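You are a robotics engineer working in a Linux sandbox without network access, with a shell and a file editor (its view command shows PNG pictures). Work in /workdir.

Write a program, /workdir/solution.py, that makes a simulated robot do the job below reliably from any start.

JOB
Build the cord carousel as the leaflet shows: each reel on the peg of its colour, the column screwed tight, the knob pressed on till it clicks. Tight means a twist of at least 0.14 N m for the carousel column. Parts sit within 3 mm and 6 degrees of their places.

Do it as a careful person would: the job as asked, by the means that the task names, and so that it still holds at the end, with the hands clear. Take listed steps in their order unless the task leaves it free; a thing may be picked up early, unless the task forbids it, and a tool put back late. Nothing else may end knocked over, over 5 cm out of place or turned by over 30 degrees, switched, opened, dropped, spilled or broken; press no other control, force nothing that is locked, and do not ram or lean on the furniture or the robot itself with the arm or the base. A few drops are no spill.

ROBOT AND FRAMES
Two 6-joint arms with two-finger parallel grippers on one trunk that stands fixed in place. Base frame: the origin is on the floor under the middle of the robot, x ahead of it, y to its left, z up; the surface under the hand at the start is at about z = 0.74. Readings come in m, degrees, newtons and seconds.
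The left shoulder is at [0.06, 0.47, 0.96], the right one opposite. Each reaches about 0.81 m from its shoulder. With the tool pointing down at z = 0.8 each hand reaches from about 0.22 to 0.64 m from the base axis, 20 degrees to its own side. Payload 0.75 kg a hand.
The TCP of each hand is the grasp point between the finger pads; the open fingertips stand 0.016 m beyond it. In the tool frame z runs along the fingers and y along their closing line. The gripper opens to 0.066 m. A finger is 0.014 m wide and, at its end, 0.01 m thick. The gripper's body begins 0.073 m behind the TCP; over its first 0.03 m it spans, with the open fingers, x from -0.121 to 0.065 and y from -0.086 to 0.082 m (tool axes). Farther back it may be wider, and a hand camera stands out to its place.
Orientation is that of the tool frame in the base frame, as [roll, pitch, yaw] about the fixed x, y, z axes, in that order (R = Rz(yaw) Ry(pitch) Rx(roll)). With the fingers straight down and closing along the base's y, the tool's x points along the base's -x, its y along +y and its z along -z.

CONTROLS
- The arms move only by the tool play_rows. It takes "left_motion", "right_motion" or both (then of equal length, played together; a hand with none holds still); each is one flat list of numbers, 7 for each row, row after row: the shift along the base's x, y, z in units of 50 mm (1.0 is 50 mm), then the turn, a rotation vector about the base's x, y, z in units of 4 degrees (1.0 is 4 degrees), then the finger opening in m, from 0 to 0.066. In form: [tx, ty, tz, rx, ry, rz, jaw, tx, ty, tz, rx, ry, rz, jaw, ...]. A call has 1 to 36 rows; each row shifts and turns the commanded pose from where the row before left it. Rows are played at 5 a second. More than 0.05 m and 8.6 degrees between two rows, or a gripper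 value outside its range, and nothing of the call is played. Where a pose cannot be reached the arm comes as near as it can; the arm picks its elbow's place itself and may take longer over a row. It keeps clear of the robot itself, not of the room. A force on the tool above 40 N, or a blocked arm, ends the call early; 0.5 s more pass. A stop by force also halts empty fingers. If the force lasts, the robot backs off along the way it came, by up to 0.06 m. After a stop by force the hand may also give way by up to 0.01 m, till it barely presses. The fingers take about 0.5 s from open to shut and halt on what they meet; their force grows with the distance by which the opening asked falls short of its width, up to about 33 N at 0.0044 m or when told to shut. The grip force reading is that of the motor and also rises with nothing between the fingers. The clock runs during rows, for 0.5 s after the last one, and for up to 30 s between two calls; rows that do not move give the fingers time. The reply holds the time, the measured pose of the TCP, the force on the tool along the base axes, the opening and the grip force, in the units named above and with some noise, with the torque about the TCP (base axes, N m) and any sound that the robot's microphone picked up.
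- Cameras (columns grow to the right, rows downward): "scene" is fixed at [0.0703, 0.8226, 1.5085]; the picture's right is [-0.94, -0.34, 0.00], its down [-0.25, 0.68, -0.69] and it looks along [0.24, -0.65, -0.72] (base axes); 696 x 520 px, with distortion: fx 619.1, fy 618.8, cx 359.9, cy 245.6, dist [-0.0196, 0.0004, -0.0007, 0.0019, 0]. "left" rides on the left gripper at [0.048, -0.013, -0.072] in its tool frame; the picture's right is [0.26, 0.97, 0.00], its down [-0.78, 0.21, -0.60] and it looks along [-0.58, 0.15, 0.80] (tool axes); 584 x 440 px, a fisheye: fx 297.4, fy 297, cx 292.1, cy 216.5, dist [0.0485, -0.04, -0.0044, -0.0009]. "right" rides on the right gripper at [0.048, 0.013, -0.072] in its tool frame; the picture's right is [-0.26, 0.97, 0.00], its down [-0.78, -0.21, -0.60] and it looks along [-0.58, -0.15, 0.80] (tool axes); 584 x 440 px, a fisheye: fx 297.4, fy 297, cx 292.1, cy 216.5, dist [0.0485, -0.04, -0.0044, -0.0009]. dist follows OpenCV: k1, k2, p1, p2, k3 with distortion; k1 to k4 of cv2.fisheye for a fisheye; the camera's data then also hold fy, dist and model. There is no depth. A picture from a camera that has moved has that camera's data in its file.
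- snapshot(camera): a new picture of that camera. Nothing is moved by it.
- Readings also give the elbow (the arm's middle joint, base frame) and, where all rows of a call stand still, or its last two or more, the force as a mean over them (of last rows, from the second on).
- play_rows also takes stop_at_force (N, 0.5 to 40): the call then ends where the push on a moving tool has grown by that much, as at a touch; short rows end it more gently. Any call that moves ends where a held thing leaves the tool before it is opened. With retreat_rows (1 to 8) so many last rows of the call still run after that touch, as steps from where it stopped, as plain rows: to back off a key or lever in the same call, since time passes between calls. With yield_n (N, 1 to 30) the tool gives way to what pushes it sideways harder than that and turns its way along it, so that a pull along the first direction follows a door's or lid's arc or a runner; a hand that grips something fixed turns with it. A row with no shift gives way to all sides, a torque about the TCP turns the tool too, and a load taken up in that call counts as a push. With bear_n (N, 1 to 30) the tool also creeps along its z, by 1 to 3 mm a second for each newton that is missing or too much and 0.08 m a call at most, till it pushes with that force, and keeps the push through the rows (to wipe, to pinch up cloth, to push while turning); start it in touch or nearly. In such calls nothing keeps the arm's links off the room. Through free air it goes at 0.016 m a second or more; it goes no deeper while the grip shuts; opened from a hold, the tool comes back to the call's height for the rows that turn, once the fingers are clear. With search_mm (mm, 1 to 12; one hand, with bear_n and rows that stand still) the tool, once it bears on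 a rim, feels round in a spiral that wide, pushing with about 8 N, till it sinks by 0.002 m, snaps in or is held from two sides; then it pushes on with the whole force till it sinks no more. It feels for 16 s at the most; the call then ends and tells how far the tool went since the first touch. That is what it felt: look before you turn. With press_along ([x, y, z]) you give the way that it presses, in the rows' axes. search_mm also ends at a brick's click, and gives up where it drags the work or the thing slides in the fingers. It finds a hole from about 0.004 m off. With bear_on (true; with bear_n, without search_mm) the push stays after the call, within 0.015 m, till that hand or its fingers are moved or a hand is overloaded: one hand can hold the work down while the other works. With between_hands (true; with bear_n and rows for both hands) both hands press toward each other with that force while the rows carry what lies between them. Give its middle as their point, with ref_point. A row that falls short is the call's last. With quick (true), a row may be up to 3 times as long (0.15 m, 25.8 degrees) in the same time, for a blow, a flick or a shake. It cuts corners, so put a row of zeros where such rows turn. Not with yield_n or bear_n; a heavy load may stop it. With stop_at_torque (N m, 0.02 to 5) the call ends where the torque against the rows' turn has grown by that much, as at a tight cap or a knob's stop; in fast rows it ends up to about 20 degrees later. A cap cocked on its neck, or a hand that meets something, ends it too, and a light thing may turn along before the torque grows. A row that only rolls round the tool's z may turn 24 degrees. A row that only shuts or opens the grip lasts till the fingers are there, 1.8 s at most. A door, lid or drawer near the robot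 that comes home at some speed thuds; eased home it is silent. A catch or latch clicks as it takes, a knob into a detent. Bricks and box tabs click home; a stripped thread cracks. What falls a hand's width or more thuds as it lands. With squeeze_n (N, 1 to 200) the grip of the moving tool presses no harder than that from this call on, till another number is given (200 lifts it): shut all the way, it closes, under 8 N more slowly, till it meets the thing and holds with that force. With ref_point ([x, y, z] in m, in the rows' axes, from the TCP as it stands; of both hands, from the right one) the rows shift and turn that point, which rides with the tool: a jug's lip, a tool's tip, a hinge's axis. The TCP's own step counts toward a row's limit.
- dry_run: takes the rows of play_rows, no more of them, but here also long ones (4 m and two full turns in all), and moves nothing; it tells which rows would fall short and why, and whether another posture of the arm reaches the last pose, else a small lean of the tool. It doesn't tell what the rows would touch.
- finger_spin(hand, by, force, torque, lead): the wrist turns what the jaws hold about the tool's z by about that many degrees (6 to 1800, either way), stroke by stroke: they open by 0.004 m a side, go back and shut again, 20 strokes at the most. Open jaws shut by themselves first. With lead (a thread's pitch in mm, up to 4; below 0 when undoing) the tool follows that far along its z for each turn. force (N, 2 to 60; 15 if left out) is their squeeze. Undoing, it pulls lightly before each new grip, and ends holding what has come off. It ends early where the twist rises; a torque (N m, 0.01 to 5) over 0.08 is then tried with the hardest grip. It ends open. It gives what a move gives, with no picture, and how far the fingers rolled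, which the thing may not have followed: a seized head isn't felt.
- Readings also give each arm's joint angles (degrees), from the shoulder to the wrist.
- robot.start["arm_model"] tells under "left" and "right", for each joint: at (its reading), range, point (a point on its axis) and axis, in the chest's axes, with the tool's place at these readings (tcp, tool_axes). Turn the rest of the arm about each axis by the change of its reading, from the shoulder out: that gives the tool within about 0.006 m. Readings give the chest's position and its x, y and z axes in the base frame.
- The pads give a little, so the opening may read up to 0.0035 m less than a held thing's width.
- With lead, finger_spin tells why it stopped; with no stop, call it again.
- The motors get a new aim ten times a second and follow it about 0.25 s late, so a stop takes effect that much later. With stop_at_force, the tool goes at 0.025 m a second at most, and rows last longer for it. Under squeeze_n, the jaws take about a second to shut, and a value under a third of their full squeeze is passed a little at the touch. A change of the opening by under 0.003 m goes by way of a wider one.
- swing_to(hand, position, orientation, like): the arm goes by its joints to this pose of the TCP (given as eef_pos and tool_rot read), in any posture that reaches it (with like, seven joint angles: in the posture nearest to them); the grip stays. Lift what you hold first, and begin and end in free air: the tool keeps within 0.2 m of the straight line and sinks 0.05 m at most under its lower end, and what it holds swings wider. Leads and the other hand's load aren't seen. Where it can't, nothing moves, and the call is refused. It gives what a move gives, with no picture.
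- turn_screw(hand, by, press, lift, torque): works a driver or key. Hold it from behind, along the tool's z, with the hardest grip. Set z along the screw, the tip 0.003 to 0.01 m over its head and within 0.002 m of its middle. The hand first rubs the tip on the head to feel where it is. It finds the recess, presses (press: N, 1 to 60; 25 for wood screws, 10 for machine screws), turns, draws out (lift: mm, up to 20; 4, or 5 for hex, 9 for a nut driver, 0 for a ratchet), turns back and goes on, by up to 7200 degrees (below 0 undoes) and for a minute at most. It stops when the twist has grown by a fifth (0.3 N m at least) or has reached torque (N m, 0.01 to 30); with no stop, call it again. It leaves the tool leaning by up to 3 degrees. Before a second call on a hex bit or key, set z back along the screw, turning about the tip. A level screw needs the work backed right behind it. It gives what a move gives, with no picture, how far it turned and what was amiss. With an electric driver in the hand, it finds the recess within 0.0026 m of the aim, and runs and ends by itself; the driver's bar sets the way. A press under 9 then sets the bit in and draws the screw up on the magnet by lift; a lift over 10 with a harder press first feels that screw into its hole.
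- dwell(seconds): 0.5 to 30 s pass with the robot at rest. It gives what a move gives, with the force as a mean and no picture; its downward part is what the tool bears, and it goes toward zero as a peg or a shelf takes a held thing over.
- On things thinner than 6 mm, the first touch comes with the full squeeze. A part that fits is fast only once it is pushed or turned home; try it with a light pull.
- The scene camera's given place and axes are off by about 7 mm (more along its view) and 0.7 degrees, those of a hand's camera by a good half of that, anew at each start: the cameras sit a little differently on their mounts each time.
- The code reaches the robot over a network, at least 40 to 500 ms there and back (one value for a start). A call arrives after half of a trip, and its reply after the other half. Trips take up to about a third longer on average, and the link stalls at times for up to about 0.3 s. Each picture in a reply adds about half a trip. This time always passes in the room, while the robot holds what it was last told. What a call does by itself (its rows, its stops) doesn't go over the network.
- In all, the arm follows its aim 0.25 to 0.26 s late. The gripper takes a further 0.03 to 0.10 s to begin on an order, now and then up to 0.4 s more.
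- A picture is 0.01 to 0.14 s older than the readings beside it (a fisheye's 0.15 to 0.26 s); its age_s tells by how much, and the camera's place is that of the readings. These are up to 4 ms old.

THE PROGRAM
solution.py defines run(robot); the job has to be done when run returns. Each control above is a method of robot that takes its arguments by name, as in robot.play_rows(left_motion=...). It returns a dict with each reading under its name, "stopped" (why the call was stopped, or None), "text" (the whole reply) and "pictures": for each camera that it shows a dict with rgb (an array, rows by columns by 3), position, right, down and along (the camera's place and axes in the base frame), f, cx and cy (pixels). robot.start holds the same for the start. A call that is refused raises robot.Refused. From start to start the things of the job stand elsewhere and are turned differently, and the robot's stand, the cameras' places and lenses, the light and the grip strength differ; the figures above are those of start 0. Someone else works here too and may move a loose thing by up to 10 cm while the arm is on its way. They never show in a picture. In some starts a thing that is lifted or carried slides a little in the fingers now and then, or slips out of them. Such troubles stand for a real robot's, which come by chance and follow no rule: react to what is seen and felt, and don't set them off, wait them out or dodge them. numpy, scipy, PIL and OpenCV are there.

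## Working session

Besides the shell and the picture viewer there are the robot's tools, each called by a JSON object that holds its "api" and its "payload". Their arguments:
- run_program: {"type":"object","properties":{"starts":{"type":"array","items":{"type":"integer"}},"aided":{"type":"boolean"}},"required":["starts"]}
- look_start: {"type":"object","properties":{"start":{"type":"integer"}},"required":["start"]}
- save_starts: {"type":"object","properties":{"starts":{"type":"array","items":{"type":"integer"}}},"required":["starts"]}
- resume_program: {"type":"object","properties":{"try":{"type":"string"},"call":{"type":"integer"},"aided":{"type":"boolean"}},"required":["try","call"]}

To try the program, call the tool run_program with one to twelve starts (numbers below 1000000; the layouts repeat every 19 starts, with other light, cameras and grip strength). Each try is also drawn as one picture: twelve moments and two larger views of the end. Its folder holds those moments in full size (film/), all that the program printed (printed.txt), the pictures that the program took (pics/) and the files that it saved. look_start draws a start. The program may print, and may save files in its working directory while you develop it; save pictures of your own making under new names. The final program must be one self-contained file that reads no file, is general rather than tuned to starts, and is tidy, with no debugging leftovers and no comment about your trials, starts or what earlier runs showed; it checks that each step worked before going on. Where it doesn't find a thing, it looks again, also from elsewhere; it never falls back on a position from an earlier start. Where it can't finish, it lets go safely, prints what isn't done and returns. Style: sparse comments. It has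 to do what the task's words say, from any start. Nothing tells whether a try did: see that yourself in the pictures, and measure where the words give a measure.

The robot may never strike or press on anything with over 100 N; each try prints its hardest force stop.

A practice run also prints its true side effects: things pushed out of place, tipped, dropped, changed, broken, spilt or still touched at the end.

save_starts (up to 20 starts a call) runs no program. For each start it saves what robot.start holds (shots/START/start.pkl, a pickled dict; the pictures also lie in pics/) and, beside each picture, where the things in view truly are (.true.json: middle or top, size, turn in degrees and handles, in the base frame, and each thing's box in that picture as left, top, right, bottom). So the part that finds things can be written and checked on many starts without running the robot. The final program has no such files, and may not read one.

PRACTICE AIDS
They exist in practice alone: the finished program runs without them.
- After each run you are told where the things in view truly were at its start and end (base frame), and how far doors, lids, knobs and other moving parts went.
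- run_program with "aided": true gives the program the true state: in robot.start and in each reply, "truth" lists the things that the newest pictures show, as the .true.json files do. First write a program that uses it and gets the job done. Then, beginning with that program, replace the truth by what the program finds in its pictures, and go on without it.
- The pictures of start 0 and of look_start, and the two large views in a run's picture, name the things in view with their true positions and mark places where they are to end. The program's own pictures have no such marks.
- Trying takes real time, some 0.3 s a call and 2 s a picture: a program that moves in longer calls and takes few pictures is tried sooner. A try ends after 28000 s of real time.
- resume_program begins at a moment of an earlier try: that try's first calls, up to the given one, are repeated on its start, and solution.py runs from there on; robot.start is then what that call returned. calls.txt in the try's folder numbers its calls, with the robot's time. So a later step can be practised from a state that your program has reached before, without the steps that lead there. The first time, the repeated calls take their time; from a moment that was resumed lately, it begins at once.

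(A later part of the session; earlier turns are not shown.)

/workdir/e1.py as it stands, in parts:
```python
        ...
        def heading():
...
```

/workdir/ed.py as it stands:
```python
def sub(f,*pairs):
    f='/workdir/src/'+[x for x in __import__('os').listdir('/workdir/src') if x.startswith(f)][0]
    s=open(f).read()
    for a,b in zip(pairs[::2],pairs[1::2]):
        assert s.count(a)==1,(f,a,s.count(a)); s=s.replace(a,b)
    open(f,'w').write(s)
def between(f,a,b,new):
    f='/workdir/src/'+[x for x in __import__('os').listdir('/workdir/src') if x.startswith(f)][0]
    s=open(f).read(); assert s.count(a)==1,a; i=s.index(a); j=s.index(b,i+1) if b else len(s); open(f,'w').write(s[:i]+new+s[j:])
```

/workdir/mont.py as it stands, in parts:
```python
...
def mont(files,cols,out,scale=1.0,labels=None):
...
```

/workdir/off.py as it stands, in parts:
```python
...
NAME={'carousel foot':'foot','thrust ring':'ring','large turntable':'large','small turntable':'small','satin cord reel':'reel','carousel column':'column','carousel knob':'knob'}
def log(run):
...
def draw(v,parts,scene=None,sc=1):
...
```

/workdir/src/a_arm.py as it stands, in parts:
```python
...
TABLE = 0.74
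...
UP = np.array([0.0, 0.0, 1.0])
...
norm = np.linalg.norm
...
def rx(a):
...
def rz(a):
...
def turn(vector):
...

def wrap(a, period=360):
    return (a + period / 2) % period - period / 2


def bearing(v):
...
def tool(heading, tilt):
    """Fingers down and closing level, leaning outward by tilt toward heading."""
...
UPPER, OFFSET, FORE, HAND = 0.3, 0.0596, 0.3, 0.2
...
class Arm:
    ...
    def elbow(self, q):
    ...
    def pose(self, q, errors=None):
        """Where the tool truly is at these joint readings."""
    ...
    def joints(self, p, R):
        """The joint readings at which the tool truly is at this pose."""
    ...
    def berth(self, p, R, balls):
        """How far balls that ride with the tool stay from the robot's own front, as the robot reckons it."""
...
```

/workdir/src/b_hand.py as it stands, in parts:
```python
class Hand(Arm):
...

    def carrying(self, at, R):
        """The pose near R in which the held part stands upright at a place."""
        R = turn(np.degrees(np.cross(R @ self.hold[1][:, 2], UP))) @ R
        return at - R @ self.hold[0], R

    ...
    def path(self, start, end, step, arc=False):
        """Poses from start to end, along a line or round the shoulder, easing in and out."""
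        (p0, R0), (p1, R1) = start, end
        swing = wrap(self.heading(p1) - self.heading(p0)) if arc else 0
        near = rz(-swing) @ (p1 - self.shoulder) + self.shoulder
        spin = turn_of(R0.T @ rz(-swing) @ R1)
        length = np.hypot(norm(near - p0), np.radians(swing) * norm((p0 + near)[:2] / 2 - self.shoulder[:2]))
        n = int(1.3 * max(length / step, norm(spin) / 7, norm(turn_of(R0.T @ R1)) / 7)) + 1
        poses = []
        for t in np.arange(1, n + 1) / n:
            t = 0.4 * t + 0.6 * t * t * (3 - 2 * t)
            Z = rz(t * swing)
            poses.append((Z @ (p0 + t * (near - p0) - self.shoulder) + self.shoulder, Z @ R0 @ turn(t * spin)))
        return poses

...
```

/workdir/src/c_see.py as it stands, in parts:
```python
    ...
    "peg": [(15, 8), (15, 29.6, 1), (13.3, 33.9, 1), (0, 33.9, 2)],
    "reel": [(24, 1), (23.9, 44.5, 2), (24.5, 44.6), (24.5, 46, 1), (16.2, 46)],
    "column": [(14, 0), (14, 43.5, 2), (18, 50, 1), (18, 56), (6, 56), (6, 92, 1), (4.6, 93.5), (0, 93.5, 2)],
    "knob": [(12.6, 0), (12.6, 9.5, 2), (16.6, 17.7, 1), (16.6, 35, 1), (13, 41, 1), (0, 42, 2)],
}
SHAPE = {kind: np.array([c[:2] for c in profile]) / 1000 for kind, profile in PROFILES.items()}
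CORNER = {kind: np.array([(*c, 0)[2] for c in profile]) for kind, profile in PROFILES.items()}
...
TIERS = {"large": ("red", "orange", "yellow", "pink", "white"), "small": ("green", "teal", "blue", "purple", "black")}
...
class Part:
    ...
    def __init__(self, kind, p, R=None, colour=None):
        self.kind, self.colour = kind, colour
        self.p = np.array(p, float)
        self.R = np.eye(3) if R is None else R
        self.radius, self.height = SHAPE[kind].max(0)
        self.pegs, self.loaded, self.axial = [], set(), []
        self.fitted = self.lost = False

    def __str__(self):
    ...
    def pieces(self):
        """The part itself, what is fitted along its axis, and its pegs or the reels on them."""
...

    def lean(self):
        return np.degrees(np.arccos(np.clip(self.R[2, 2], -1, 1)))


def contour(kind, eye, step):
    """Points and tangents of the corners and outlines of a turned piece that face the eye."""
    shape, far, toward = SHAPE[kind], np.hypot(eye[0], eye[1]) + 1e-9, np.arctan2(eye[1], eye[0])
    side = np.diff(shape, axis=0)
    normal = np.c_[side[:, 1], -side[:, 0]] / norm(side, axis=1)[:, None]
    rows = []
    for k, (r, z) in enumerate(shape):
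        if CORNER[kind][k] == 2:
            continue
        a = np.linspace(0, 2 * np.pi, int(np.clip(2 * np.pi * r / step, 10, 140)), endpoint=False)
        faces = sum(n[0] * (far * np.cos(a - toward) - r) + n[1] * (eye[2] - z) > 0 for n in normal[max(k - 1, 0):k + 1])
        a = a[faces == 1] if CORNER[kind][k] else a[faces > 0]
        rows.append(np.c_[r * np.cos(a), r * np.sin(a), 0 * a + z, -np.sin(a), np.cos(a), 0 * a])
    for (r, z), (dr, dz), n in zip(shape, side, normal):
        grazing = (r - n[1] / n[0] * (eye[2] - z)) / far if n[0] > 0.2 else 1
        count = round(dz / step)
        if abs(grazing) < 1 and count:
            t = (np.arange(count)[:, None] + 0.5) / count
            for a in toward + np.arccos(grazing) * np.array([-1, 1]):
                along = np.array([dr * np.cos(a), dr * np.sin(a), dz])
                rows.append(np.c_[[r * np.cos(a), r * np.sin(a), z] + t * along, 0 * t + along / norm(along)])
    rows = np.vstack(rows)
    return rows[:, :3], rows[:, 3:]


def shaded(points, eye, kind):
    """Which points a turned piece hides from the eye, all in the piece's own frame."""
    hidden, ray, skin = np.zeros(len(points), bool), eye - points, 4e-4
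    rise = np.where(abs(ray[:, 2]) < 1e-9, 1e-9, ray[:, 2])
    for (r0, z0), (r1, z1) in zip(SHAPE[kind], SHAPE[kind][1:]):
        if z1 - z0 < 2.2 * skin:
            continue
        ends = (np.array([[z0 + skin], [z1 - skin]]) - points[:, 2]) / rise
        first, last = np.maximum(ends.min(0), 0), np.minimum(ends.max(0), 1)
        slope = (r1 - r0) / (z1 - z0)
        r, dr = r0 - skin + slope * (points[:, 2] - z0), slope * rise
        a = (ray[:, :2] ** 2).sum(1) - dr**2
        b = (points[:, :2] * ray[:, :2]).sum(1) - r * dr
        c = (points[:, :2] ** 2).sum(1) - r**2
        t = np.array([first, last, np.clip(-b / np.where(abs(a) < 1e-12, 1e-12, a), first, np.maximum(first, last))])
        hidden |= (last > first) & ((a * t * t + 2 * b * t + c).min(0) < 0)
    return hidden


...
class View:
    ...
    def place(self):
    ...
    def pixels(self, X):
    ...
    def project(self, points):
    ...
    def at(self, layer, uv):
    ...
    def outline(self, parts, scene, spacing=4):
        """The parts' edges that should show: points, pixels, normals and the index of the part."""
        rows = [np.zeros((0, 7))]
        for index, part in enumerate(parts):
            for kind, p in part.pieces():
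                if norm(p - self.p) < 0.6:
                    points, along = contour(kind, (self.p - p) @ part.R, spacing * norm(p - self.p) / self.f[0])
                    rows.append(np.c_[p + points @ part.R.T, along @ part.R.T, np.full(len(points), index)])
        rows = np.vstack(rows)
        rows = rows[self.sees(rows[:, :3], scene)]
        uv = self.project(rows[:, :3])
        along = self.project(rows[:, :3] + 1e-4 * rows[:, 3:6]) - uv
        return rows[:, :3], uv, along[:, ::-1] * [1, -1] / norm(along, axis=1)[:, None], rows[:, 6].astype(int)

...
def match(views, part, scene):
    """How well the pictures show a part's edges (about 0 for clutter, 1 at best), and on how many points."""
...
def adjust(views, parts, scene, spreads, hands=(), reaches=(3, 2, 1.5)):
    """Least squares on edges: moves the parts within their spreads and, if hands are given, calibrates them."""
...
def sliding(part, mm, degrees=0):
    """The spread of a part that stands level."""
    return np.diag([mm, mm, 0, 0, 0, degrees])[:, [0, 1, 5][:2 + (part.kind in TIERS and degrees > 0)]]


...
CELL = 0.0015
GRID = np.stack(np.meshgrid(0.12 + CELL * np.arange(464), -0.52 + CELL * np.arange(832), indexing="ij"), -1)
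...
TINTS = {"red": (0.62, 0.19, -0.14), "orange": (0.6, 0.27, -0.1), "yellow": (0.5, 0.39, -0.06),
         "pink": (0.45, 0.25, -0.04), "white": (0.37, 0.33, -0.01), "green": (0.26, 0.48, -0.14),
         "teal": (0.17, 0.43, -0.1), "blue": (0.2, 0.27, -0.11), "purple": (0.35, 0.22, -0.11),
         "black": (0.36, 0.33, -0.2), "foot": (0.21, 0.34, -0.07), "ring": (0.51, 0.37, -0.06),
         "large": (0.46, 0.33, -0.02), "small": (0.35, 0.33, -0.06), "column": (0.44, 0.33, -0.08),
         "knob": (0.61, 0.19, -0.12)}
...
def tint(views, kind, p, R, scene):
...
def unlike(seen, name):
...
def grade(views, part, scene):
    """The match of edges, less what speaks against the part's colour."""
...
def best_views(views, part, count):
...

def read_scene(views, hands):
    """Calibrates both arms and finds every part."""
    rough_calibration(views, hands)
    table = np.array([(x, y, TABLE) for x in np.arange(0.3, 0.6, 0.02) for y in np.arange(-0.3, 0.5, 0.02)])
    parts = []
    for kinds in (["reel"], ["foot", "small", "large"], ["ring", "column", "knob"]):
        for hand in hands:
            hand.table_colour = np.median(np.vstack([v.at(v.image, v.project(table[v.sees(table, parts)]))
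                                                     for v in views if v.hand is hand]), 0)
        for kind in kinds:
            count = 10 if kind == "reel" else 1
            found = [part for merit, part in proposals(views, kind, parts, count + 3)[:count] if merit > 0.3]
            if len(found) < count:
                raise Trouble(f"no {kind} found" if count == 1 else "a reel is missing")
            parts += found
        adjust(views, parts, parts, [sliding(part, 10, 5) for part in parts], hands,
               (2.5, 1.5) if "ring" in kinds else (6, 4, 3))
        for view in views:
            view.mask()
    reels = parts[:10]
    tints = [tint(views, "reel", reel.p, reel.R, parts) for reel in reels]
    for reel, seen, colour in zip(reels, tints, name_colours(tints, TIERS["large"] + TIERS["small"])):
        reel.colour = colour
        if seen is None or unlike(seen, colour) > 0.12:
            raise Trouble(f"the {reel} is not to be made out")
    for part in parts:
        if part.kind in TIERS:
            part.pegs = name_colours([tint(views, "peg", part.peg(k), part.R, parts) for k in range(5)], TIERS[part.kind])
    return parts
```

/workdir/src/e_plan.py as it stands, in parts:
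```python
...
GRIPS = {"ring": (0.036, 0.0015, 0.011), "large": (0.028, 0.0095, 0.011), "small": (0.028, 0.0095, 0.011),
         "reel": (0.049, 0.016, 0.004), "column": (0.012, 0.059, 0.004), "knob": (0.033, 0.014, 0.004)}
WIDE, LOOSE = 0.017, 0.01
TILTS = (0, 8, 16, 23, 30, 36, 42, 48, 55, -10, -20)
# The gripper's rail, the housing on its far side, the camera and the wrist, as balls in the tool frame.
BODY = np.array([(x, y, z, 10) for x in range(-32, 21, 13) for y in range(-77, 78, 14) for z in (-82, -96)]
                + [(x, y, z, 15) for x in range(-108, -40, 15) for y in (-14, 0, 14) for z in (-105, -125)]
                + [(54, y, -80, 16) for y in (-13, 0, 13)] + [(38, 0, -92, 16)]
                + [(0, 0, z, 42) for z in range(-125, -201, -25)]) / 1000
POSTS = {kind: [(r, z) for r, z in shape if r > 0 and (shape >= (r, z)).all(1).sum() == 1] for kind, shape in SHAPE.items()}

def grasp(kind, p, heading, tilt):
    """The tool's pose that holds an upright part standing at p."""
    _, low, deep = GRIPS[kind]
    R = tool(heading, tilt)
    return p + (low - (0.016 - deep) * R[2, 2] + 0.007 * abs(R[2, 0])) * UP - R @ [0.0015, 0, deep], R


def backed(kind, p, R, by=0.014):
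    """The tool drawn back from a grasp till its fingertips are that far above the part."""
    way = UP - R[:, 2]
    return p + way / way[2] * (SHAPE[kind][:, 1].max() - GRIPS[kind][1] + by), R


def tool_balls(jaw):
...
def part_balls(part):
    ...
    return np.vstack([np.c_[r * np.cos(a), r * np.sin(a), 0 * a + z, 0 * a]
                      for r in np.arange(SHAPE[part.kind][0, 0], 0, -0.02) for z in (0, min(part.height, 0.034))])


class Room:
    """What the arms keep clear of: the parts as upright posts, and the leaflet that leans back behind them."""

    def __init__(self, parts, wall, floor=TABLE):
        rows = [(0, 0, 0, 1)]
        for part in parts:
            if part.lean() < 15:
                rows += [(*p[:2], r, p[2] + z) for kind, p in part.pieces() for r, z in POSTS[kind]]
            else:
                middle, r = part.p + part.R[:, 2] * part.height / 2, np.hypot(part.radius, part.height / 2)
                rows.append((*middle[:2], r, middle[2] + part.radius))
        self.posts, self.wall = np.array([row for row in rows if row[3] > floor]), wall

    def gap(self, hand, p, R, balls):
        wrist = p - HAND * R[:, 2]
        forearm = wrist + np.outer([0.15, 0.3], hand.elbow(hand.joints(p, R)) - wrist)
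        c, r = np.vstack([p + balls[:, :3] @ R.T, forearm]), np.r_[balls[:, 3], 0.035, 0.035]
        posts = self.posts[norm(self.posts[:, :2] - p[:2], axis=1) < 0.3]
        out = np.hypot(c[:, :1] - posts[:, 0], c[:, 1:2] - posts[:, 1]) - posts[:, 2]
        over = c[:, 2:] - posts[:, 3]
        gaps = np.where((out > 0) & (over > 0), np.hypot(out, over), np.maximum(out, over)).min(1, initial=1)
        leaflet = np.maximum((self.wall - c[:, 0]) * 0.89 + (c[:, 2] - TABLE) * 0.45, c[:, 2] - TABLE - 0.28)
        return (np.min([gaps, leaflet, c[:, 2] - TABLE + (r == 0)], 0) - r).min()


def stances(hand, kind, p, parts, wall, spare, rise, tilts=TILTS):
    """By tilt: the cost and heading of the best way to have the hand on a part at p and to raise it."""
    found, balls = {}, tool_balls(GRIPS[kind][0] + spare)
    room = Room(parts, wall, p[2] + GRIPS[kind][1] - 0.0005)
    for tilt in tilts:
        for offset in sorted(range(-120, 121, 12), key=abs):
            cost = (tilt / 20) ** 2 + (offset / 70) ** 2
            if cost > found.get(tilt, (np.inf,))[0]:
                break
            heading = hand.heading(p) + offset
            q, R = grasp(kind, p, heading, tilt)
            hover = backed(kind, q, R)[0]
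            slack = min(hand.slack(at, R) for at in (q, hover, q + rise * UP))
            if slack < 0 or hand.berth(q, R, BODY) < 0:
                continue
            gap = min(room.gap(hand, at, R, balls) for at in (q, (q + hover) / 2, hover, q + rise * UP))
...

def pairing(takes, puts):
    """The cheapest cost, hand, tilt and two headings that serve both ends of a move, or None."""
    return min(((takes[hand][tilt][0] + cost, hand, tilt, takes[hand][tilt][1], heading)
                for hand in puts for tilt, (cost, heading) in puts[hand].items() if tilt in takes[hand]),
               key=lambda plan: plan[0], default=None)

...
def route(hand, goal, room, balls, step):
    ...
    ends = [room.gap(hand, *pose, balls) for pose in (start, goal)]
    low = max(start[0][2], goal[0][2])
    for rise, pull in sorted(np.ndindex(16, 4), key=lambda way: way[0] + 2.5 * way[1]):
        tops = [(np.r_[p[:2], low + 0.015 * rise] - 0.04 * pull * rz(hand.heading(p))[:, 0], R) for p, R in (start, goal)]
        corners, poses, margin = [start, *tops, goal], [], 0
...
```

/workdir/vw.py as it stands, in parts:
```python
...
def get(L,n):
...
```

View /workdir/v/a.png

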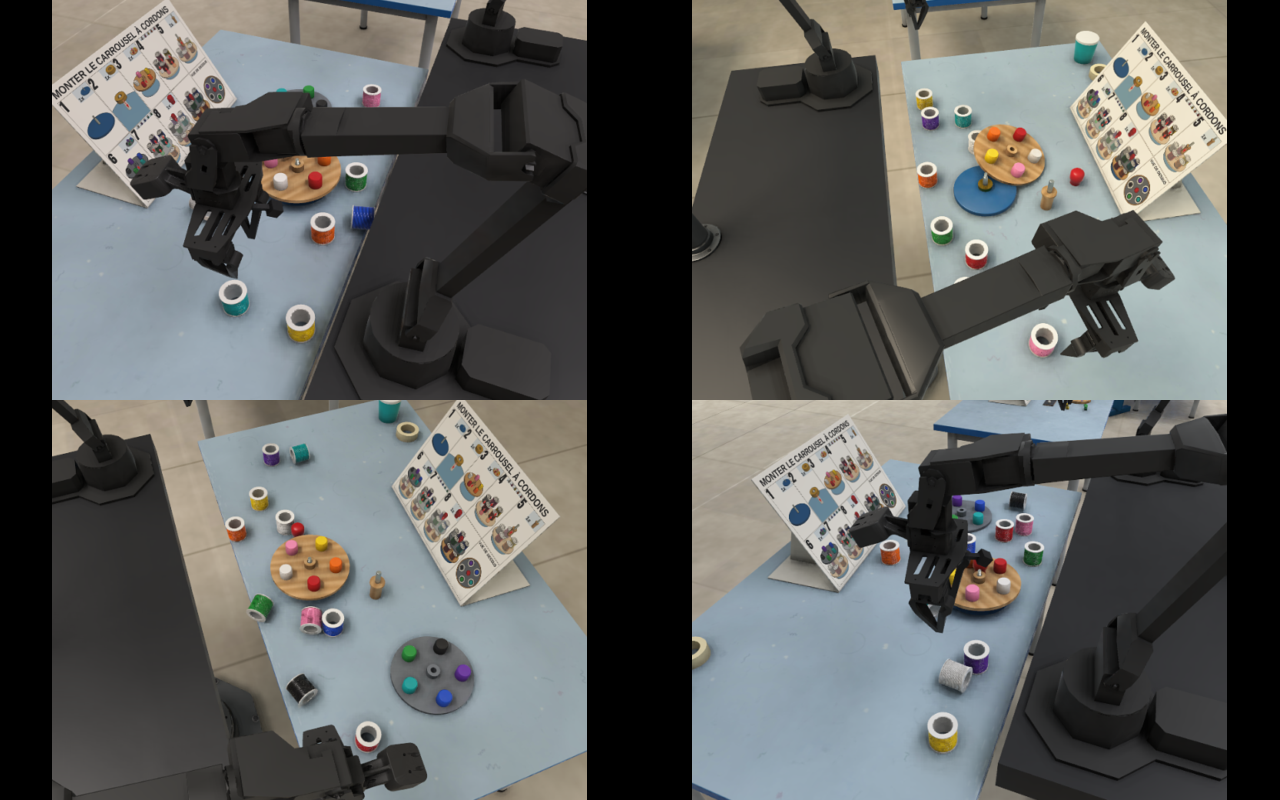

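```bash
cd /workdir; export OMP_NUM_THREADS=1; cat > t8.py <<'E'
from vw import *
crops=[]
for run in ['018_start0','018_start9','018_start11']:
    L=log(run); n=sum(e[0]=='snapshot' for e in L)-1
    T={}
    for e in [e for e in L if e[0]=='snapshot'][-23:]:
        for t in e[2]['truth']: T[(t['name'],tuple(np.round(t['centre'],2)))]=t
    V=[get(L,k)[0] for k in range(n-21,n+1)]
    for t in T.values():
        if t['name'] in NAME and (abs(t['centre'][2]-.763)>.0007 and 'reel' in t['name'] or t['name'][-4:] in('knob','lumn') and t['foot_top_z'][0]>.745):
            print(run,{k:v for k,v in t.items() if k not in('box','handles')})
            c=np.array(t['centre']); good=[v for v in V if v.at(cv2.erode(v.clear.astype(np.uint8),np.ones((61,61)),borderValue=0),v.project(c))]
            for v in sorted(good,key=lambda v:norm(v.p-c))[:2]:
                crops.append(cv2.resize(cv2.getRectSubPix(v.image[:,:,::-1].astype(np.uint8),(100,100),tuple(v.project(c))),None,fx=2,fy=2,interpolation=cv2.INTER_CUBIC))
mont(crops,7,'v/a.png')
E
python t8.py
```

```text
018_start0 {'name': 'satin cord reel', 'centre': [0.534, 0.273, 0.765], 'size': [0.049, 0.049, 0.046], 'yaw': -112.0, 'tilt': 90, 'foot_top_z': [0.73, 0.799]}
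018_start0 {'name': 'satin cord reel', 'centre': [0.211, 0.192, 0.764], 'size': [0.049, 0.049, 0.046], 'yaw': 105.0, 'tilt': 91, 'foot_top_z': [0.733, 0.795]}
018_start0 {'name': 'satin cord reel', 'centre': [0.493, 0.21, 0.765], 'size': [0.049, 0.049, 0.046], 'yaw': -139.0, 'tilt': 90, 'foot_top_z': [0.735, 0.794]}
018_start0 {'name': 'carousel column', 'centre': [0.454, 0.073, 0.798], 'size': [0.036, 0.036, 0.094], 'yaw': -121.0, 'tilt': 85, 'foot_top_z': [0.775, 0.82]}
018_start9 {'name': 'satin cord reel', 'centre': [0.414, -0.088, 0.765], 'size': [0.049, 0.049, 0.046], 'yaw': 157.0, 'tilt': 90, 'foot_top_z': [0.731, 0.798]}
018_start9 {'name': 'satin cord reel', 'centre': [0.315, -0.015, 0.764], 'size': [0.049, 0.049, 0.046], 'yaw': 139.0, 'tilt': 89, 'foot_top_z': [0.729, 0.799]}
018_start9 {'name': 'satin cord reel', 'centre': [0.57, 0.457, 0.765], 'size': [0.049, 0.049, 0.046], 'yaw': 92.0, 'tilt': 90, 'foot_top_z': [0.74, 0.79]}
018_start9 {'name': 'satin cord reel', 'centre': [0.341, -0.237, 0.765], 'size': [0.049, 0.049, 0.046], 'yaw': 19.0, 'tilt': 90, 'foot_top_z': [0.738, 0.791]}
018_start11 {'name': 'satin cord reel', 'centre': [0.307, 0.425, 0.765], 'size': [0.049, 0.049, 0.046], 'yaw': 84.0, 'tilt': 90, 'foot_top_z': [0.738, 0.792]}
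018_start11 {'name': 'satin cord reel', 'centre': [0.433, 0.261, 0.765], 'size': [0.049, 0.049, 0.046], 'yaw': -127.0, 'tilt': 90, 'foot_top_z': [0.73, 0.799]}
018_start11 {'name': 'satin cord reel', 'centre': [0.371, -0.271, 0.765], 'size': [0.049, 0.049, 0.046], 'yaw': 93.0, 'tilt': 90, 'foot_top_z': [0.734, 0.796]}
018_start11 {'name': 'carousel knob', 'centre': [0.359, 0.129, 0.801], 'size': [0.034, 0.034, 0.042], 'yaw': 84.0, 'tilt': 0, 'foot_top_z': [0.78, 0.822]}
```

View /workdir/v/a.png

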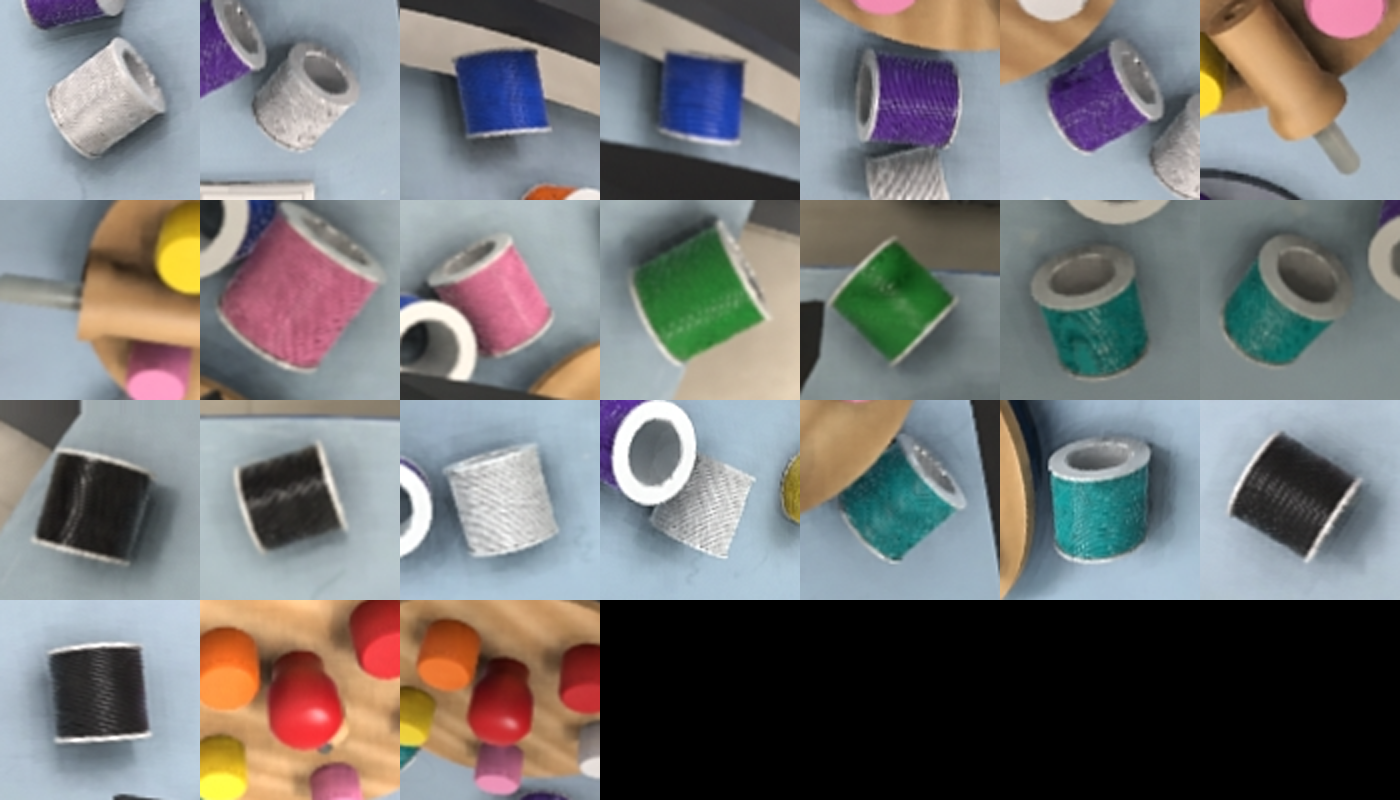

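```bash
cd /workdir; cp -r src src_v1; cat > e2.py <<'E'
from ed import *
sub('c','''"reel": [(24, 1), (23.9''','''"reel": [(16.2, 0.2), (24, 1), (23.9''',
 '''"column": [(14, 0), (14, 43.5''','''"column": [(4.2, 0), (14, 0), (14, 43.5''',
 '''"knob": [(12.6, 0), (12.6, 9.5''','''"knob": [(6.2, 0), (12.6, 0), (12.6, 9.5''',
 '''                    points, along = contour(kind, (self.p - p) @ part.R, spacing * norm(p - self.p) / self.f[0])
                    rows.append(np.c_[p + points @ part.R.T, along @ part.R.T, np.full(len(points), index)])
''','''                    points, along, shows = contour(kind, [self.p - p] @ part.R, spacing * norm(p - self.p) / self.f[0])
                    rows.append(np.c_[p + points[shows] @ part.R.T, along[shows] @ part.R.T, np.full(shows.sum(), index)])
''',
'''        self.fitted = self.lost = False
''','''        self.fitted = self.lost = self.astray = False
''',
'''    def lean(self):
        return np.degrees(np.arccos(np.clip(self.R[2, 2], -1, 1)))
''','''    def lean(self):
        return np.degrees(np.arccos(np.clip(self.R[2, 2], -1, 1)))

    def middle(self):
        return self.p + self.R[:, 2] * self.height / 2

    def flip(self):
        self.p, self.R = self.p + self.R[:, 2] * self.height, self.R @ rx(180)

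    def placed(self, p, R=None):
        twin = copy(self)
        twin.p, twin.R = np.array(p, float), self.R if R is None else R
        return twin
''',
'''    """The spread of a part that stands level."""
''','''    """The spread of a part that stands level, or of one that is astray in any pose."""
    if part.astray:
        turns = np.diag([1, 1, part.kind in TIERS]) * np.degrees(mm / 1000 / max(part.radius, 0.03))
        return np.vstack([np.c_[mm * np.eye(3), np.radians(np.cross((part.R @ turns).T, part.p - part.middle())).T * 1000],
                          np.c_[np.zeros((3, 3)), part.R @ turns]])
''')
between('c','def contour(','def shaded(','''def contour(kind, eyes, step):
    """For eyes (n x 3) in a turned piece's frame: points and tangents of its corners and outlines, and which show."""
    shape, (x, y, high) = SHAPE[kind], eyes.T[..., None]
    far, toward = np.hypot(x, y) + 1e-9, np.arctan2(y, x)
    side = np.diff(shape, axis=0)
    normal = np.c_[side[:, 1], -side[:, 0]] / norm(side, axis=1)[:, None]
    rows = []
    for k, (r, z) in enumerate(shape):
        if CORNER[kind][k] < 2:
            a = np.linspace(0, 2 * np.pi, int(np.clip(2 * np.pi * r / step, 10, 140)), endpoint=False)
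            faces = sum(n[0] * (far * np.cos(a - toward) - r) + n[1] * (high - z) > 0 for n in normal[max(k - 1, 0):k + 1])
            rows.append(np.broadcast_arrays(r, z, a, 0, 0, 1, faces == 1 if CORNER[kind][k] else faces > 0))
    for (r, z), (dr, dz), n in zip(shape, side, normal):
        count = round(dz / step)
        if n[0] > 0.2 and count:
            t, grazing = (np.arange(count) + 0.5) / count, (r - n[1] / n[0] * (high - z)) / far
            for a in toward + np.multiply.outer([-1, 1], np.arccos(np.clip(grazing, -1, 1))):
                rows.append(np.broadcast_arrays(r + t * dr, z + t * dz, a, -n[1], n[0], 0, abs(grazing) < 1))
    r, z, a, out, up, around, shows = np.concatenate(rows, axis=2)
    c, s = np.cos(a), np.sin(a)
    return np.stack([r * c, r * s, z], -1), np.stack([out * c - around * s, out * s + around * c, up], -1), shows > 0


''')
sub('c','''def read_scene(''','''def likeness(view, part):
    """For each pixel: how much of a patch of the part's size round it has the part's colour."""
    colour = cv2.GaussianBlur(view.image, (0, 0), 1.5) / view.hand.table_colour + 0.03
    seen = np.dstack([colour[..., :2] / colour.sum(2, keepdims=True), 0.15 * np.log(colour.mean(2))])
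    own, table = (norm((seen - shade) * [1, 1.5, 0.4], axis=2) for shade in (TINTS[part.colour or part.kind], (1 / 3, 1 / 3, -0.02)))
    like = np.exp(-(own / 0.06) ** 2) * (own < table) * view.clear
    return cv2.GaussianBlur(like.astype(np.float32), (0, 0), 500 * part.radius)


def hunt(views, part, scene, area):
    """Likely poses of a part that may lie anyhow on the table or on other parts, as (grade, part), the best first."""
    rng, half = np.random.default_rng(0), part.height / 2
    fields, likes = [], [likeness(view, part) for view in views]
    for view in views:
        fresh = np.ones(view.clear.shape, np.uint8)
        for u, v in view.outline(scene, scene, 2)[1].round().astype(int).tolist():
            cv2.circle(fresh, (u, v), 2, 0, -1)
        fields.append({blur: view.field(blur) * fresh for blur in (1.0, 2.0, 3.0)})
    tops = np.full(GRID.shape[:2], TABLE, np.float32)
    for x, y, r, z in sorted(Room(scene, 1).posts, key=lambda post: post[3]):
        cv2.circle(tops, (((y, x) - GRID[0, 0, ::-1]) / CELL).astype(int).tolist(), int(r / CELL) - 2, z, -1)

    def top(points):
        i, j = np.moveaxis(((points[..., :2] - GRID[0, 0]) / CELL).astype(int), -1, 0)
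        return tops[np.clip(i, 0, len(tops) - 1), np.clip(j, 0, tops.shape[1] - 1)]

    def colour(middles):
        seen = [(view.at(like, uv), view.at(view.clear, uv))
                for view, like in zip(views, likes) for uv in [view.project(middles)]]
        return sum(like * clear for like, clear in seen) / (sum(clear for _, clear in seen) + 0.5)

    def merit(middles, R, blur):
        p, total, count = middles - half * R[..., 2], 0, 15
        for view, field in zip(views, fields):
            points, along, shows = contour(part.kind, np.einsum("ni,nij->nj", view.p - p, R), 0.004 + part.radius / 8)
            to_view = R.transpose(0, 2, 1) @ view.R
            points = points @ to_view + ((p - view.p) @ view.R)[:, None]
            uv = view.pixels(points)
            d = (view.pixels(points + 1e-4 * along @ to_view) - uv) @ [1, -1j]
            shows &= view.at(view.clear, uv)
            total = total - (shows * (view.at(field[blur], uv) * d / (d.conj() + 1e-12)).real).sum(1)
            count = count + shows.sum(1)
        return total / count + 0.2 * colour(middles)

    # Poses are drawn by colour and by nearness to the last known place, and lowered onto what is beneath.
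    cells = np.array([(x, y, 0) for x, y in GRID[::3, ::3].reshape(-1, 2) if area(x, y)])
    cells[:, 2] = top(cells) + min(part.radius, half)
    by_colour, by_place = colour(cells) ** 3 + 1e-9, np.exp(-(norm((cells - part.p)[:, :2], axis=1) / 0.08) ** 2) + 1e-9
    weight = 3 * by_colour / by_colour.sum() + by_place / by_place.sum()
    middles = cells[rng.choice(len(cells), 60000, p=weight / 4)] + rng.uniform(-0.002, 0.002, (60000, 3))
    leans = rng.uniform(0, 30, 60000) if part.kind in TIERS else rng.choice([0, 90, 90, 30, 60, 80, 105], 60000)
    R = Rotation.from_euler("yz", np.c_[leans, rng.uniform(0, 360, 60000)], degrees=True).as_matrix()
    hull = np.array([rz(a) @ [r, 0, z - half] for a in range(0, 360, 30)
                     for r, z in POSTS[part.kind] + [(SHAPE[part.kind][:2, 0].max(), 0)]]) @ R.transpose(0, 2, 1)
    middles[:, 2] = (top(middles[:, None] + hull) - hull[..., 2]).max(1)
    merits = np.concatenate([merit(middles[k:k + 2000], R[k:k + 2000], 3.0) for k in range(0, 60000, 2000)])
    found = []
    for _ in range(5):
        near = norm((middles - middles[merits.argmax()])[:, :2], axis=1) < 0.025
        best = np.argsort(-np.where(near, merits, -9))[:40]
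        merits[near], m, A = -9, middles[best], R[best]
        for step, blur in ((0.004, 3.0), (0.003, 2.0), (0.002, 2.0), (0.001, 1.0), (0.0005, 1.0)):
            spread = step * rng.normal(size=(2, 1200, 3)) * (np.arange(1200) >= 40)[:, None]
            m = np.resize(m, (1200, 3)) + spread[0]
            A = Rotation.from_rotvec(spread[1] / max(part.radius, 0.03)).as_matrix() @ np.resize(A, (1200, 3, 3))
            best = np.argsort(-merit(m, A, blur))[:40]
            m, A = m[best], A[best]
        twin = part.placed(m[0] - half * A[0, :, 2], A[0])
        twin.astray = True
        if part.kind in TIERS:
            spin(views, twin, scene + [twin])
        adjust(views, [twin], scene + [twin], [sliding(twin, 3)])
        found.append((grade(views, twin, scene + [twin]), twin))
    return sorted(found, key=lambda f: -f[0])


def spin(views, part, scene):
    """Turns a turntable about its axis to where its pegs and their colours match best."""
    def merit(R, colours):
        part.R = R
        tints = [(tint(views, kind, p, R, scene), name) for (kind, p), name in zip(part.pieces()[-5:], colours)]
        return match(views, part, scene)[0] - 2 * sum(unlike(*pair) for pair in tints)

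    R = part.R
    R = max((R @ rz(a) for a in range(0, 72, 3)), key=lambda R: merit(R, []))
    part.R = max((R @ rz(a) for a in range(0, 360, 72)), key=lambda R: merit(R, part.pegs))


def read_scene(''')
sub('e','''np.arange(SHAPE[part.kind][0, 0], 0, -0.02)''','''np.arange(SHAPE[part.kind][:2, 0].max(), 0, -0.02)''')
E
python e2.py; cat > t9.py <<'E'
# offline test of hunt on the drop runs
from vw import *
def tpose(t,kind):
    return np.array(t['centre']),t.get('tilt',0)
for run in sys.argv[1:]:
    L=log(run); n=sum(e[0]=='snapshot' for e in L)-1; T={}
    for e in [e for e in L if e[0]=='snapshot'][-23:]:
        for t in e[2]['truth']: T[(t['name'],tuple(np.round(t['centre'],2)))]=t
    G=[get(L,k) for k in range(n-21,n+1)]; V=[g[0] for g in G]; P=G[-1][1]; S=G[-1][2]
    names=[l.split(' drop ')[1].split()[0] for l in open(f'runs/{run}/notes.txt') if ' drop ' in l]+[l.split('setback the ')[1].split()[0] for l in open(f'runs/{run}/notes.txt') if 'setback the ' in l]
    lost=[p for p in P if (p.colour or p.kind) in names]; scene=[p for p in P if p not in lost]; crops=[]
    area=lambda x,y:x<S['wall']+.03 and cv2.pointPolygonTest(S['ground'],(x,y),True)>-.08
    for part in lost:
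        t0=time.time()
        vs=sorted(V,key=lambda v:norm((v.p+v.R[:,2]*(TABLE-v.p[2])/v.R[2,2]-part.p)[:2]))[:3]
        f=hunt(vs,part,scene,area); g,q=f[0]
        t=min([t for t in T.values() if NAME.get(t['name'])==part.kind],key=lambda t:norm(t['centre']-q.middle()))
        print(run[4:],part,[round(float(a),2) for a,_ in f],'err',((q.middle()-t['centre'])*1000).round(),'lean',round(q.lean()),t.get('tilt'),'far',round(norm((q.p-part.p)[:2])*1000),round(time.time()-t0),'s',flush=True)
        v=best_views(vs,q,1)[0]; crops.append(cv2.getRectSubPix(draw(v,[q],scene+[q],2),(200,200),tuple(v.project(q.middle())*2)))
    mont(crops,9,f'v/{run}.png')
E
export OMP_NUM_THREADS=1; (python t9.py 018_start0 018_start11 > o0.txt 2>&1 & python t9.py 018_start9 > o1.txt 2>&1; wait); cat o0.txt o1.txt
```

```text
Traceback (most recent call last):
  File "/workdir/t9.py", line 16, in <module>
    f=hunt(vs,part,scene,area); g,q=f[0]
  File "src/c_see.py", line 479, in hunt
    cv2.circle(tops, (((y, x) - GRID[0, 0, ::-1]) / CELL).astype(int).tolist(), int(r / CELL) - 2, z, -1)
    ~~~~~~~~~~^^^^^^^^^^^^^^^^^^^^^^^^^^^^^^^^^^^^^^^^^^^^^^^^^^^^^^^^^^^^^^^^^^^^^^^^^^^^^^^^^^^^^^^^^^^
cv2.error: OpenCV(4.12.0) /io/opencv/modules/imgproc/src/drawing.cpp:1912: error: (-215:Assertion failed) radius >= 0 && thickness <= MAX_THICKNESS && 0 <= shift && shift <= XY_SHIFT in function 'circle'

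Traceback (most recent call last):
  File "/workdir/t9.py", line 16, in <module>
    f=hunt(vs,part,scene,area); g,q=f[0]
  File "src/c_see.py", line 479, in hunt
    cv2.circle(tops, (((y, x) - GRID[0, 0, ::-1]) / CELL).astype(int).tolist(), int(r / CELL) - 2, z, -1)
    ~~~~~~~~~~^^^^^^^^^^^^^^^^^^^^^^^^^^^^^^^^^^^^^^^^^^^^^^^^^^^^^^^^^^^^^^^^^^^^^^^^^^^^^^^^^^^^^^^^^^^
cv2.error: OpenCV(4.12.0) /io/opencv/modules/imgproc/src/drawing.cpp:1912: error: (-215:Assertion failed) radius >= 0 && thickness <= MAX_THICKNESS && 0 <= shift && shift <= XY_SHIFT in function 'circle'
```

```bash
cd /workdir; cat > e3.py <<'E'
from ed import *
sub('c','int(r / CELL) - 2, z, -1)','max(int(r / CELL) - 2, 0), z, -1)')
between('e','def grasp(','def backed(','''def grasp(part, heading, tilt):
    """The tool's pose that holds a part, with heading and tilt as if the part were stood up the shortest way."""
    _, low, deep = GRIPS[part.kind]
    R, B = tool(heading, tilt), swing(UP, part.R[:, 2])
    return part.p + B @ ((low - (0.016 - deep) * R[2, 2] + 0.007 * abs(R[2, 0])) * UP - R @ [0.0015, 0, deep]), B @ R


''')
between('e','class Room:','def pairing(','''class Room:
    """What the arms keep clear of: the parts as round posts, and the leaflet that leans back behind them."""

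    def __init__(self, parts, wall, floor=TABLE, target=None):
        rows, self.leaning, self.wall = [(0, 0, 0, 1)], [], wall
        for part in parts:
            if part.lean() < 3:
                rows += [(*p[:2], r, p[2] + z) for kind, p in part.pieces() for r, z in POSTS[kind]]
            else:
                low = GRIPS[part.kind][1] if part is target else 0
                posts = [(*((p - part.p) @ part.R)[:2], r, z) for kind, p in part.pieces() for r, z in POSTS[kind] if z > low]
                self.leaning.append((part.p, part.R, np.array(posts)))
        self.posts = np.array([row for row in rows if row[3] > floor])

    def gap(self, hand, p, R, balls):
        def distance(c, posts, bottom):
            out = np.hypot(c[:, :1] - posts[:, 0], c[:, 1:2] - posts[:, 1]) - posts[:, 2]
            over = np.maximum(c[:, 2:] - posts[:, 3], bottom - c[:, 2:])
            return np.where((out > 0) & (over > 0), np.hypot(out, over), np.maximum(out, over)).min(1, initial=1)

        wrist = p - HAND * R[:, 2]
        forearm = wrist + np.outer([0.15, 0.3], hand.elbow(hand.joints(p, R)) - wrist)
        c, r = np.vstack([p + balls[:, :3] @ R.T, forearm]), np.r_[balls[:, 3], 0.035, 0.035]
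        gaps = [distance(c, self.posts[norm(self.posts[:, :2] - p[:2], axis=1) < 0.3], 0), c[:, 2] - TABLE + (r == 0),
                np.maximum((self.wall - c[:, 0]) * 0.89 + (c[:, 2] - TABLE) * 0.45, c[:, 2] - TABLE - 0.28)]
        gaps += [distance((c - origin) @ axes, posts, 0) for origin, axes, posts in self.leaning]
        return (np.min(gaps, 0) - r).min()


def awkwardness(hand, p, R):
    """The cost of the tool's lean and of its heading beyond the arm's own."""
    lean, beyond = np.degrees(np.arccos(np.clip(-R[2, 2], -1, 1))), wrap(bearing(R[:, 1]) - 90 - hand.heading(p))
    return (lean / 20) ** 2 + (beyond / 70) ** 2 if lean < 59 and abs(beyond) < 125 else np.inf


def best_stance(hand, part, poses, room, spare, rise):
    """The cheapest of these poses in which the hand can be on a part and raise it, as (cost, pose), or None."""
    best, balls = (np.inf, None), tool_balls(GRIPS[part.kind][0] + spare)
    for cost, (q, R) in sorted(((awkwardness(hand, *pose), pose) for pose in poses), key=lambda option: option[0]):
        if cost >= best[0]:
            break
        lift = max(0, TABLE + 0.001 - q[2] - (balls[:, :3] @ R[2])[balls[:, 3] == 0].min())
        q = q + lift * UP
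        hover = backed(part.kind, q, R)[0]
        slack = min(hand.slack(at, R) for at in (q, hover, q + rise * UP))
        if lift > 0.005 or slack < 0 or hand.berth(q, R, BODY) < 0:
            continue
        gap = min(room.gap(hand, at, R, balls) for at in (q, (q + hover) / 2, hover, q + rise * UP))
        cost += max(0, 1 - slack / 12) ** 2 * 2 + max(0, 0.008 - gap) * 1000
        if gap > 0.004 and cost < best[0]:
            best = cost, (q, R)
    return best if best[1] else None


def stances(hand, part, parts, wall, spare, rise, tilts=TILTS):
    """The best stance at a part for each tilt of the tool against the part's axis."""
    room = Room(parts, wall, TABLE if part.lean() > 3 else part.p[2] + GRIPS[part.kind][1] - 0.0005, part)
    headings = hand.heading(part.p) + np.arange(-180, 180, 12)
    found = {tilt: best_stance(hand, part, [grasp(part, heading, tilt) for heading in headings], room, spare, rise)
             for tilt in tilts}
    return {tilt: stance for tilt, stance in found.items() if stance}


''')
sub('e','TILTS = (0, 8, 16, 23, 30, 36, 42, 48, 55, -10, -20)','TILTS = (0, 8, 16, 23, 30, 36, 42, 48, 55, -10, -20, -34, -42)',
 '"""The cheapest cost, hand, tilt and two headings that','"""The cheapest cost, hand, tilt and two poses that',
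 'takes[hand][tilt][1], heading)','takes[hand][tilt][1], pose)','for tilt, (cost, heading) in puts','for tilt, (cost, pose) in puts',
 '''    low = max(start[0][2], goal[0][2])
    for rise, pull in sorted(np.ndindex(16, 4), key=lambda way: way[0] + 2.5 * way[1]):
        tops = [(np.r_[p[:2], low + 0.015 * rise] - 0.04''','''    low = (min if hand.held else max)(start[0][2], goal[0][2])
    for rise, pull in sorted(np.ndindex(20, 4), key=lambda way: way[0] + 2.5 * way[1]):
        tops = [(np.r_[p[:2], max(p[2], low + 0.015 * rise)] - 0.04''')
sub('a','''def wrap(''','''def swing(a, b):
    """The shortest turn that takes one direction to another."""
    axis = np.cross(a, b)
    return turn(axis / (norm(axis) + 1e-12) * np.degrees(np.arctan2(norm(axis), a @ b)))


def wrap(''')
sub('b','''        swing = wrap(self.heading(p1) - self.heading(p0)) if arc else 0
        near = rz(-swing)''','''        sweep = wrap(self.heading(p1) - self.heading(p0)) if arc else 0
        near = rz(-sweep)''','R0.T @ rz(-swing) @ R1','R0.T @ rz(-sweep) @ R1','np.radians(swing)','np.radians(sweep)','rz(t * swing)','rz(t * sweep)',
'''    def carrying(self, at, R):
        """The pose near R in which the held part stands upright at a place."""
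        R = turn(np.degrees(np.cross(R @ self.hold[1][:, 2], UP))) @ R
''','''    def carrying(self, at, R, axis=UP):
        """The pose near R in which the held part is at a place, upright or along another axis."""
        R = swing(R @ self.hold[1][:, 2], axis) @ R
''')
E
python e3.py; export OMP_NUM_THREADS=1; (python t9.py 018_start0 018_start11 > o0.txt 2>&1 & python t9.py 018_start9 > o1.txt 2>&1; wait); cat o0.txt o1.txt; python -c "
from mont import *
mont(['v/018_start%d.png'%s for s in (0,11,9)],1,'v/a.png',.8)"
```

```text
start0 pink reel [0.82, 0.51, 0.09, 0.0, -0.61] err [-0.  0.  0.] lean 0 0 far 2 14 s
start0 purple reel [0.64, 0.17, -0.05, -0.38, -0.46] err [ 2.  3. -5.] lean 89 90 far 94 15 s
start0 white reel [0.68, 0.54, 0.45, 0.37, -0.39] err [  8. -41.   5.] lean 93 0 far 387 14 s
start0 teal reel [0.82, 0.81, -0.14, -0.16, -0.9] err [-3.  1.  1.] lean 2 0 far 97 13 s
start0 blue reel [0.68, 0.48, -0.19, -0.33, -0.59] err [-4.  2. -3.] lean 88 91 far 107 14 s
start0 black reel [0.84, 0.35, 0.25, 0.23, -0.02] err [-2.  1.  1.] lean 2 0 far 41 12 s
start0 column [0.53, 0.28, 0.26, 0.17, 0.16] err [-2.  2. -0.] lean 85 85 far 12 16 s
start0 knob [0.84, 0.82, 0.57, 0.22, -1.49] err [-1.  2. -0.] lean 0 0 far 2 10 s
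start11 pink reel [0.82, 0.45, 0.03, -0.21, -1.36] err [-3. -0.  1.] lean 0 0 far 45 12 s
start11 black reel [0.69, 0.26, -0.02, -0.13, -0.8] err [-3. -0. -0.] lean 88 90 far 99 12 s
start11 red reel [0.82, 0.21, 0.02, -1.44, -2.24] err [-3.  0.  0.] lean 1 180 far 136 15 s
start11 white reel [0.45, 0.41, 0.38, 0.34, 0.13] err [ 80. 113.  10.] lean 64 0 far 378 13 s
start11 green reel [0.86, -0.12, -0.62, -1.27, -2.27] err [-3.  1.  1.] lean 2 0 far 9 12 s
start11 purple reel [0.84, 0.83, -0.12, -0.13, -0.26] err [-1.  2. -0.] lean 1 0 far 75 11 s
start11 teal reel [0.7, 0.68, -0.74, -0.79, -1.05] err [-1.  1. -1.] lean 92 90 far 36 11 s
start11 column [0.63, 0.34, 0.29, 0.25, 0.0] err [ 1. -0. -3.] lean 1 0 far 3 14 s
start11 knob [0.69, 0.51, 0.29, -1.07, -1.09] err [-1.  0.  0.] lean 1 0 far 42 9 s
start9 black reel [0.74, 0.37, 0.3, 0.28, -0.2] err [-1. -7. -1.] lean 92 90 far 39 14 s
start9 purple reel [0.78, 0.33, -0.26, -0.3, -0.57] err [ 8. -4. -1.] lean 3 180 far 125 15 s
start9 green reel [0.68, -0.46, -0.59, -0.59, -1.49] err [ 3. -2.  1.] lean 96 89 far 98 15 s
start9 pink reel [0.64, 0.62, 0.59, -0.27, -1.74] err [ 1. -5. -3.] lean 89 90 far 27 13 s
start9 teal reel [0.26, 0.25, -0.97, -1.17, -1.32] err [ 12. -11.  -3.] lean 81 90 far 58 14 s
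start9 blue reel [0.75, 0.74, 0.33, 0.33, -0.64] err [ 1. -5. -0.] lean 1 0 far 12 12 s
start9 column [0.65, 0.26, 0.13, 0.12, 0.11] err [ 1. -6. -1.] lean 0 0 far 1 16 s
start9 knob [0.67, 0.28, -0.59, -0.75, -1.45] err [ 4. -4. -1.] lean 0 0 far 2 15 s
```

View /workdir/v/a.png

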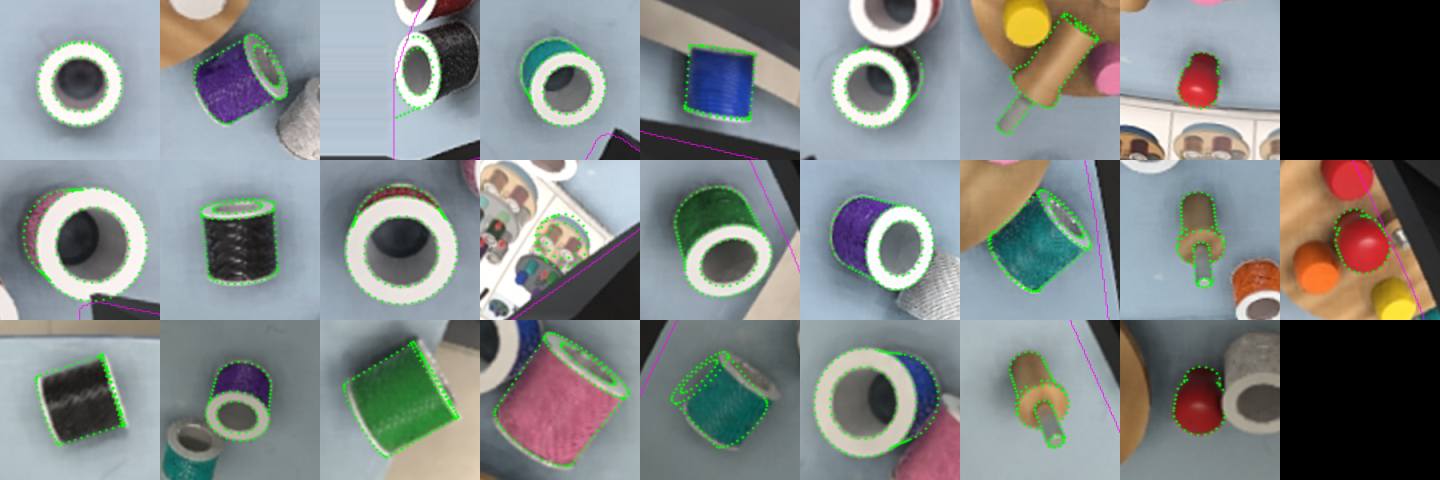

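```bash
cd /workdir; export OMP_NUM_THREADS=1; cat > t10.py <<'E'
from vw import *
ims=[]
for run,c in (('018_start0',[.534,.273,.765]),('018_start11',[.307,.425,.765])):
    L=log(run); n=sum(e[0]=='snapshot' for e in L)-1
    G=[get(L,k) for k in range(n-21,n+1)]; V=[g[0] for g in G]; P=G[-1][1]
    part=[p for p in P if p.colour=='white'][0]
    vs=sorted(V,key=lambda v:norm((v.p+v.R[:,2]*(TABLE-v.p[2])/v.R[2,2]-part.p)[:2]))[:3]
    for v in vs:
        uv=v.project(np.array(c)); col=cv2.getRectSubPix(v.image,(15,15),tuple(uv)).mean((0,1))/v.hand.table_colour+.03
        print(run,uv,col[:2]/col.sum(),.15*np.log(col.mean()),v.at(likeness(v,part),uv))
        im=v.image[:,:,::-1].astype(np.uint8).copy(); im[...,1]=np.maximum(im[...,1]*.5,255*likeness(v,part)); ims.append(im)
mont(ims,3,'v/a.png',.6)
E
python t10.py
```

```text
018_start0 [338.46 326.89] [0.37 0.33] 0.011775796 0.7595153
018_start0 [183.58 233.95] [0.37 0.33] -0.12984277 0.11134624
018_start0 [267.   313.15] [0.36 0.33] 0.003363704 0.67931247
018_start11 [304.88 113.12] [0.37 0.33] 0.024203474 0.85121036
018_start11 [223.59 174.79] [0.37 0.33] 0.025522524 0.8422479
018_start11 [339.94 255.91] [0.36 0.33] 0.017860895 0.4595509
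```

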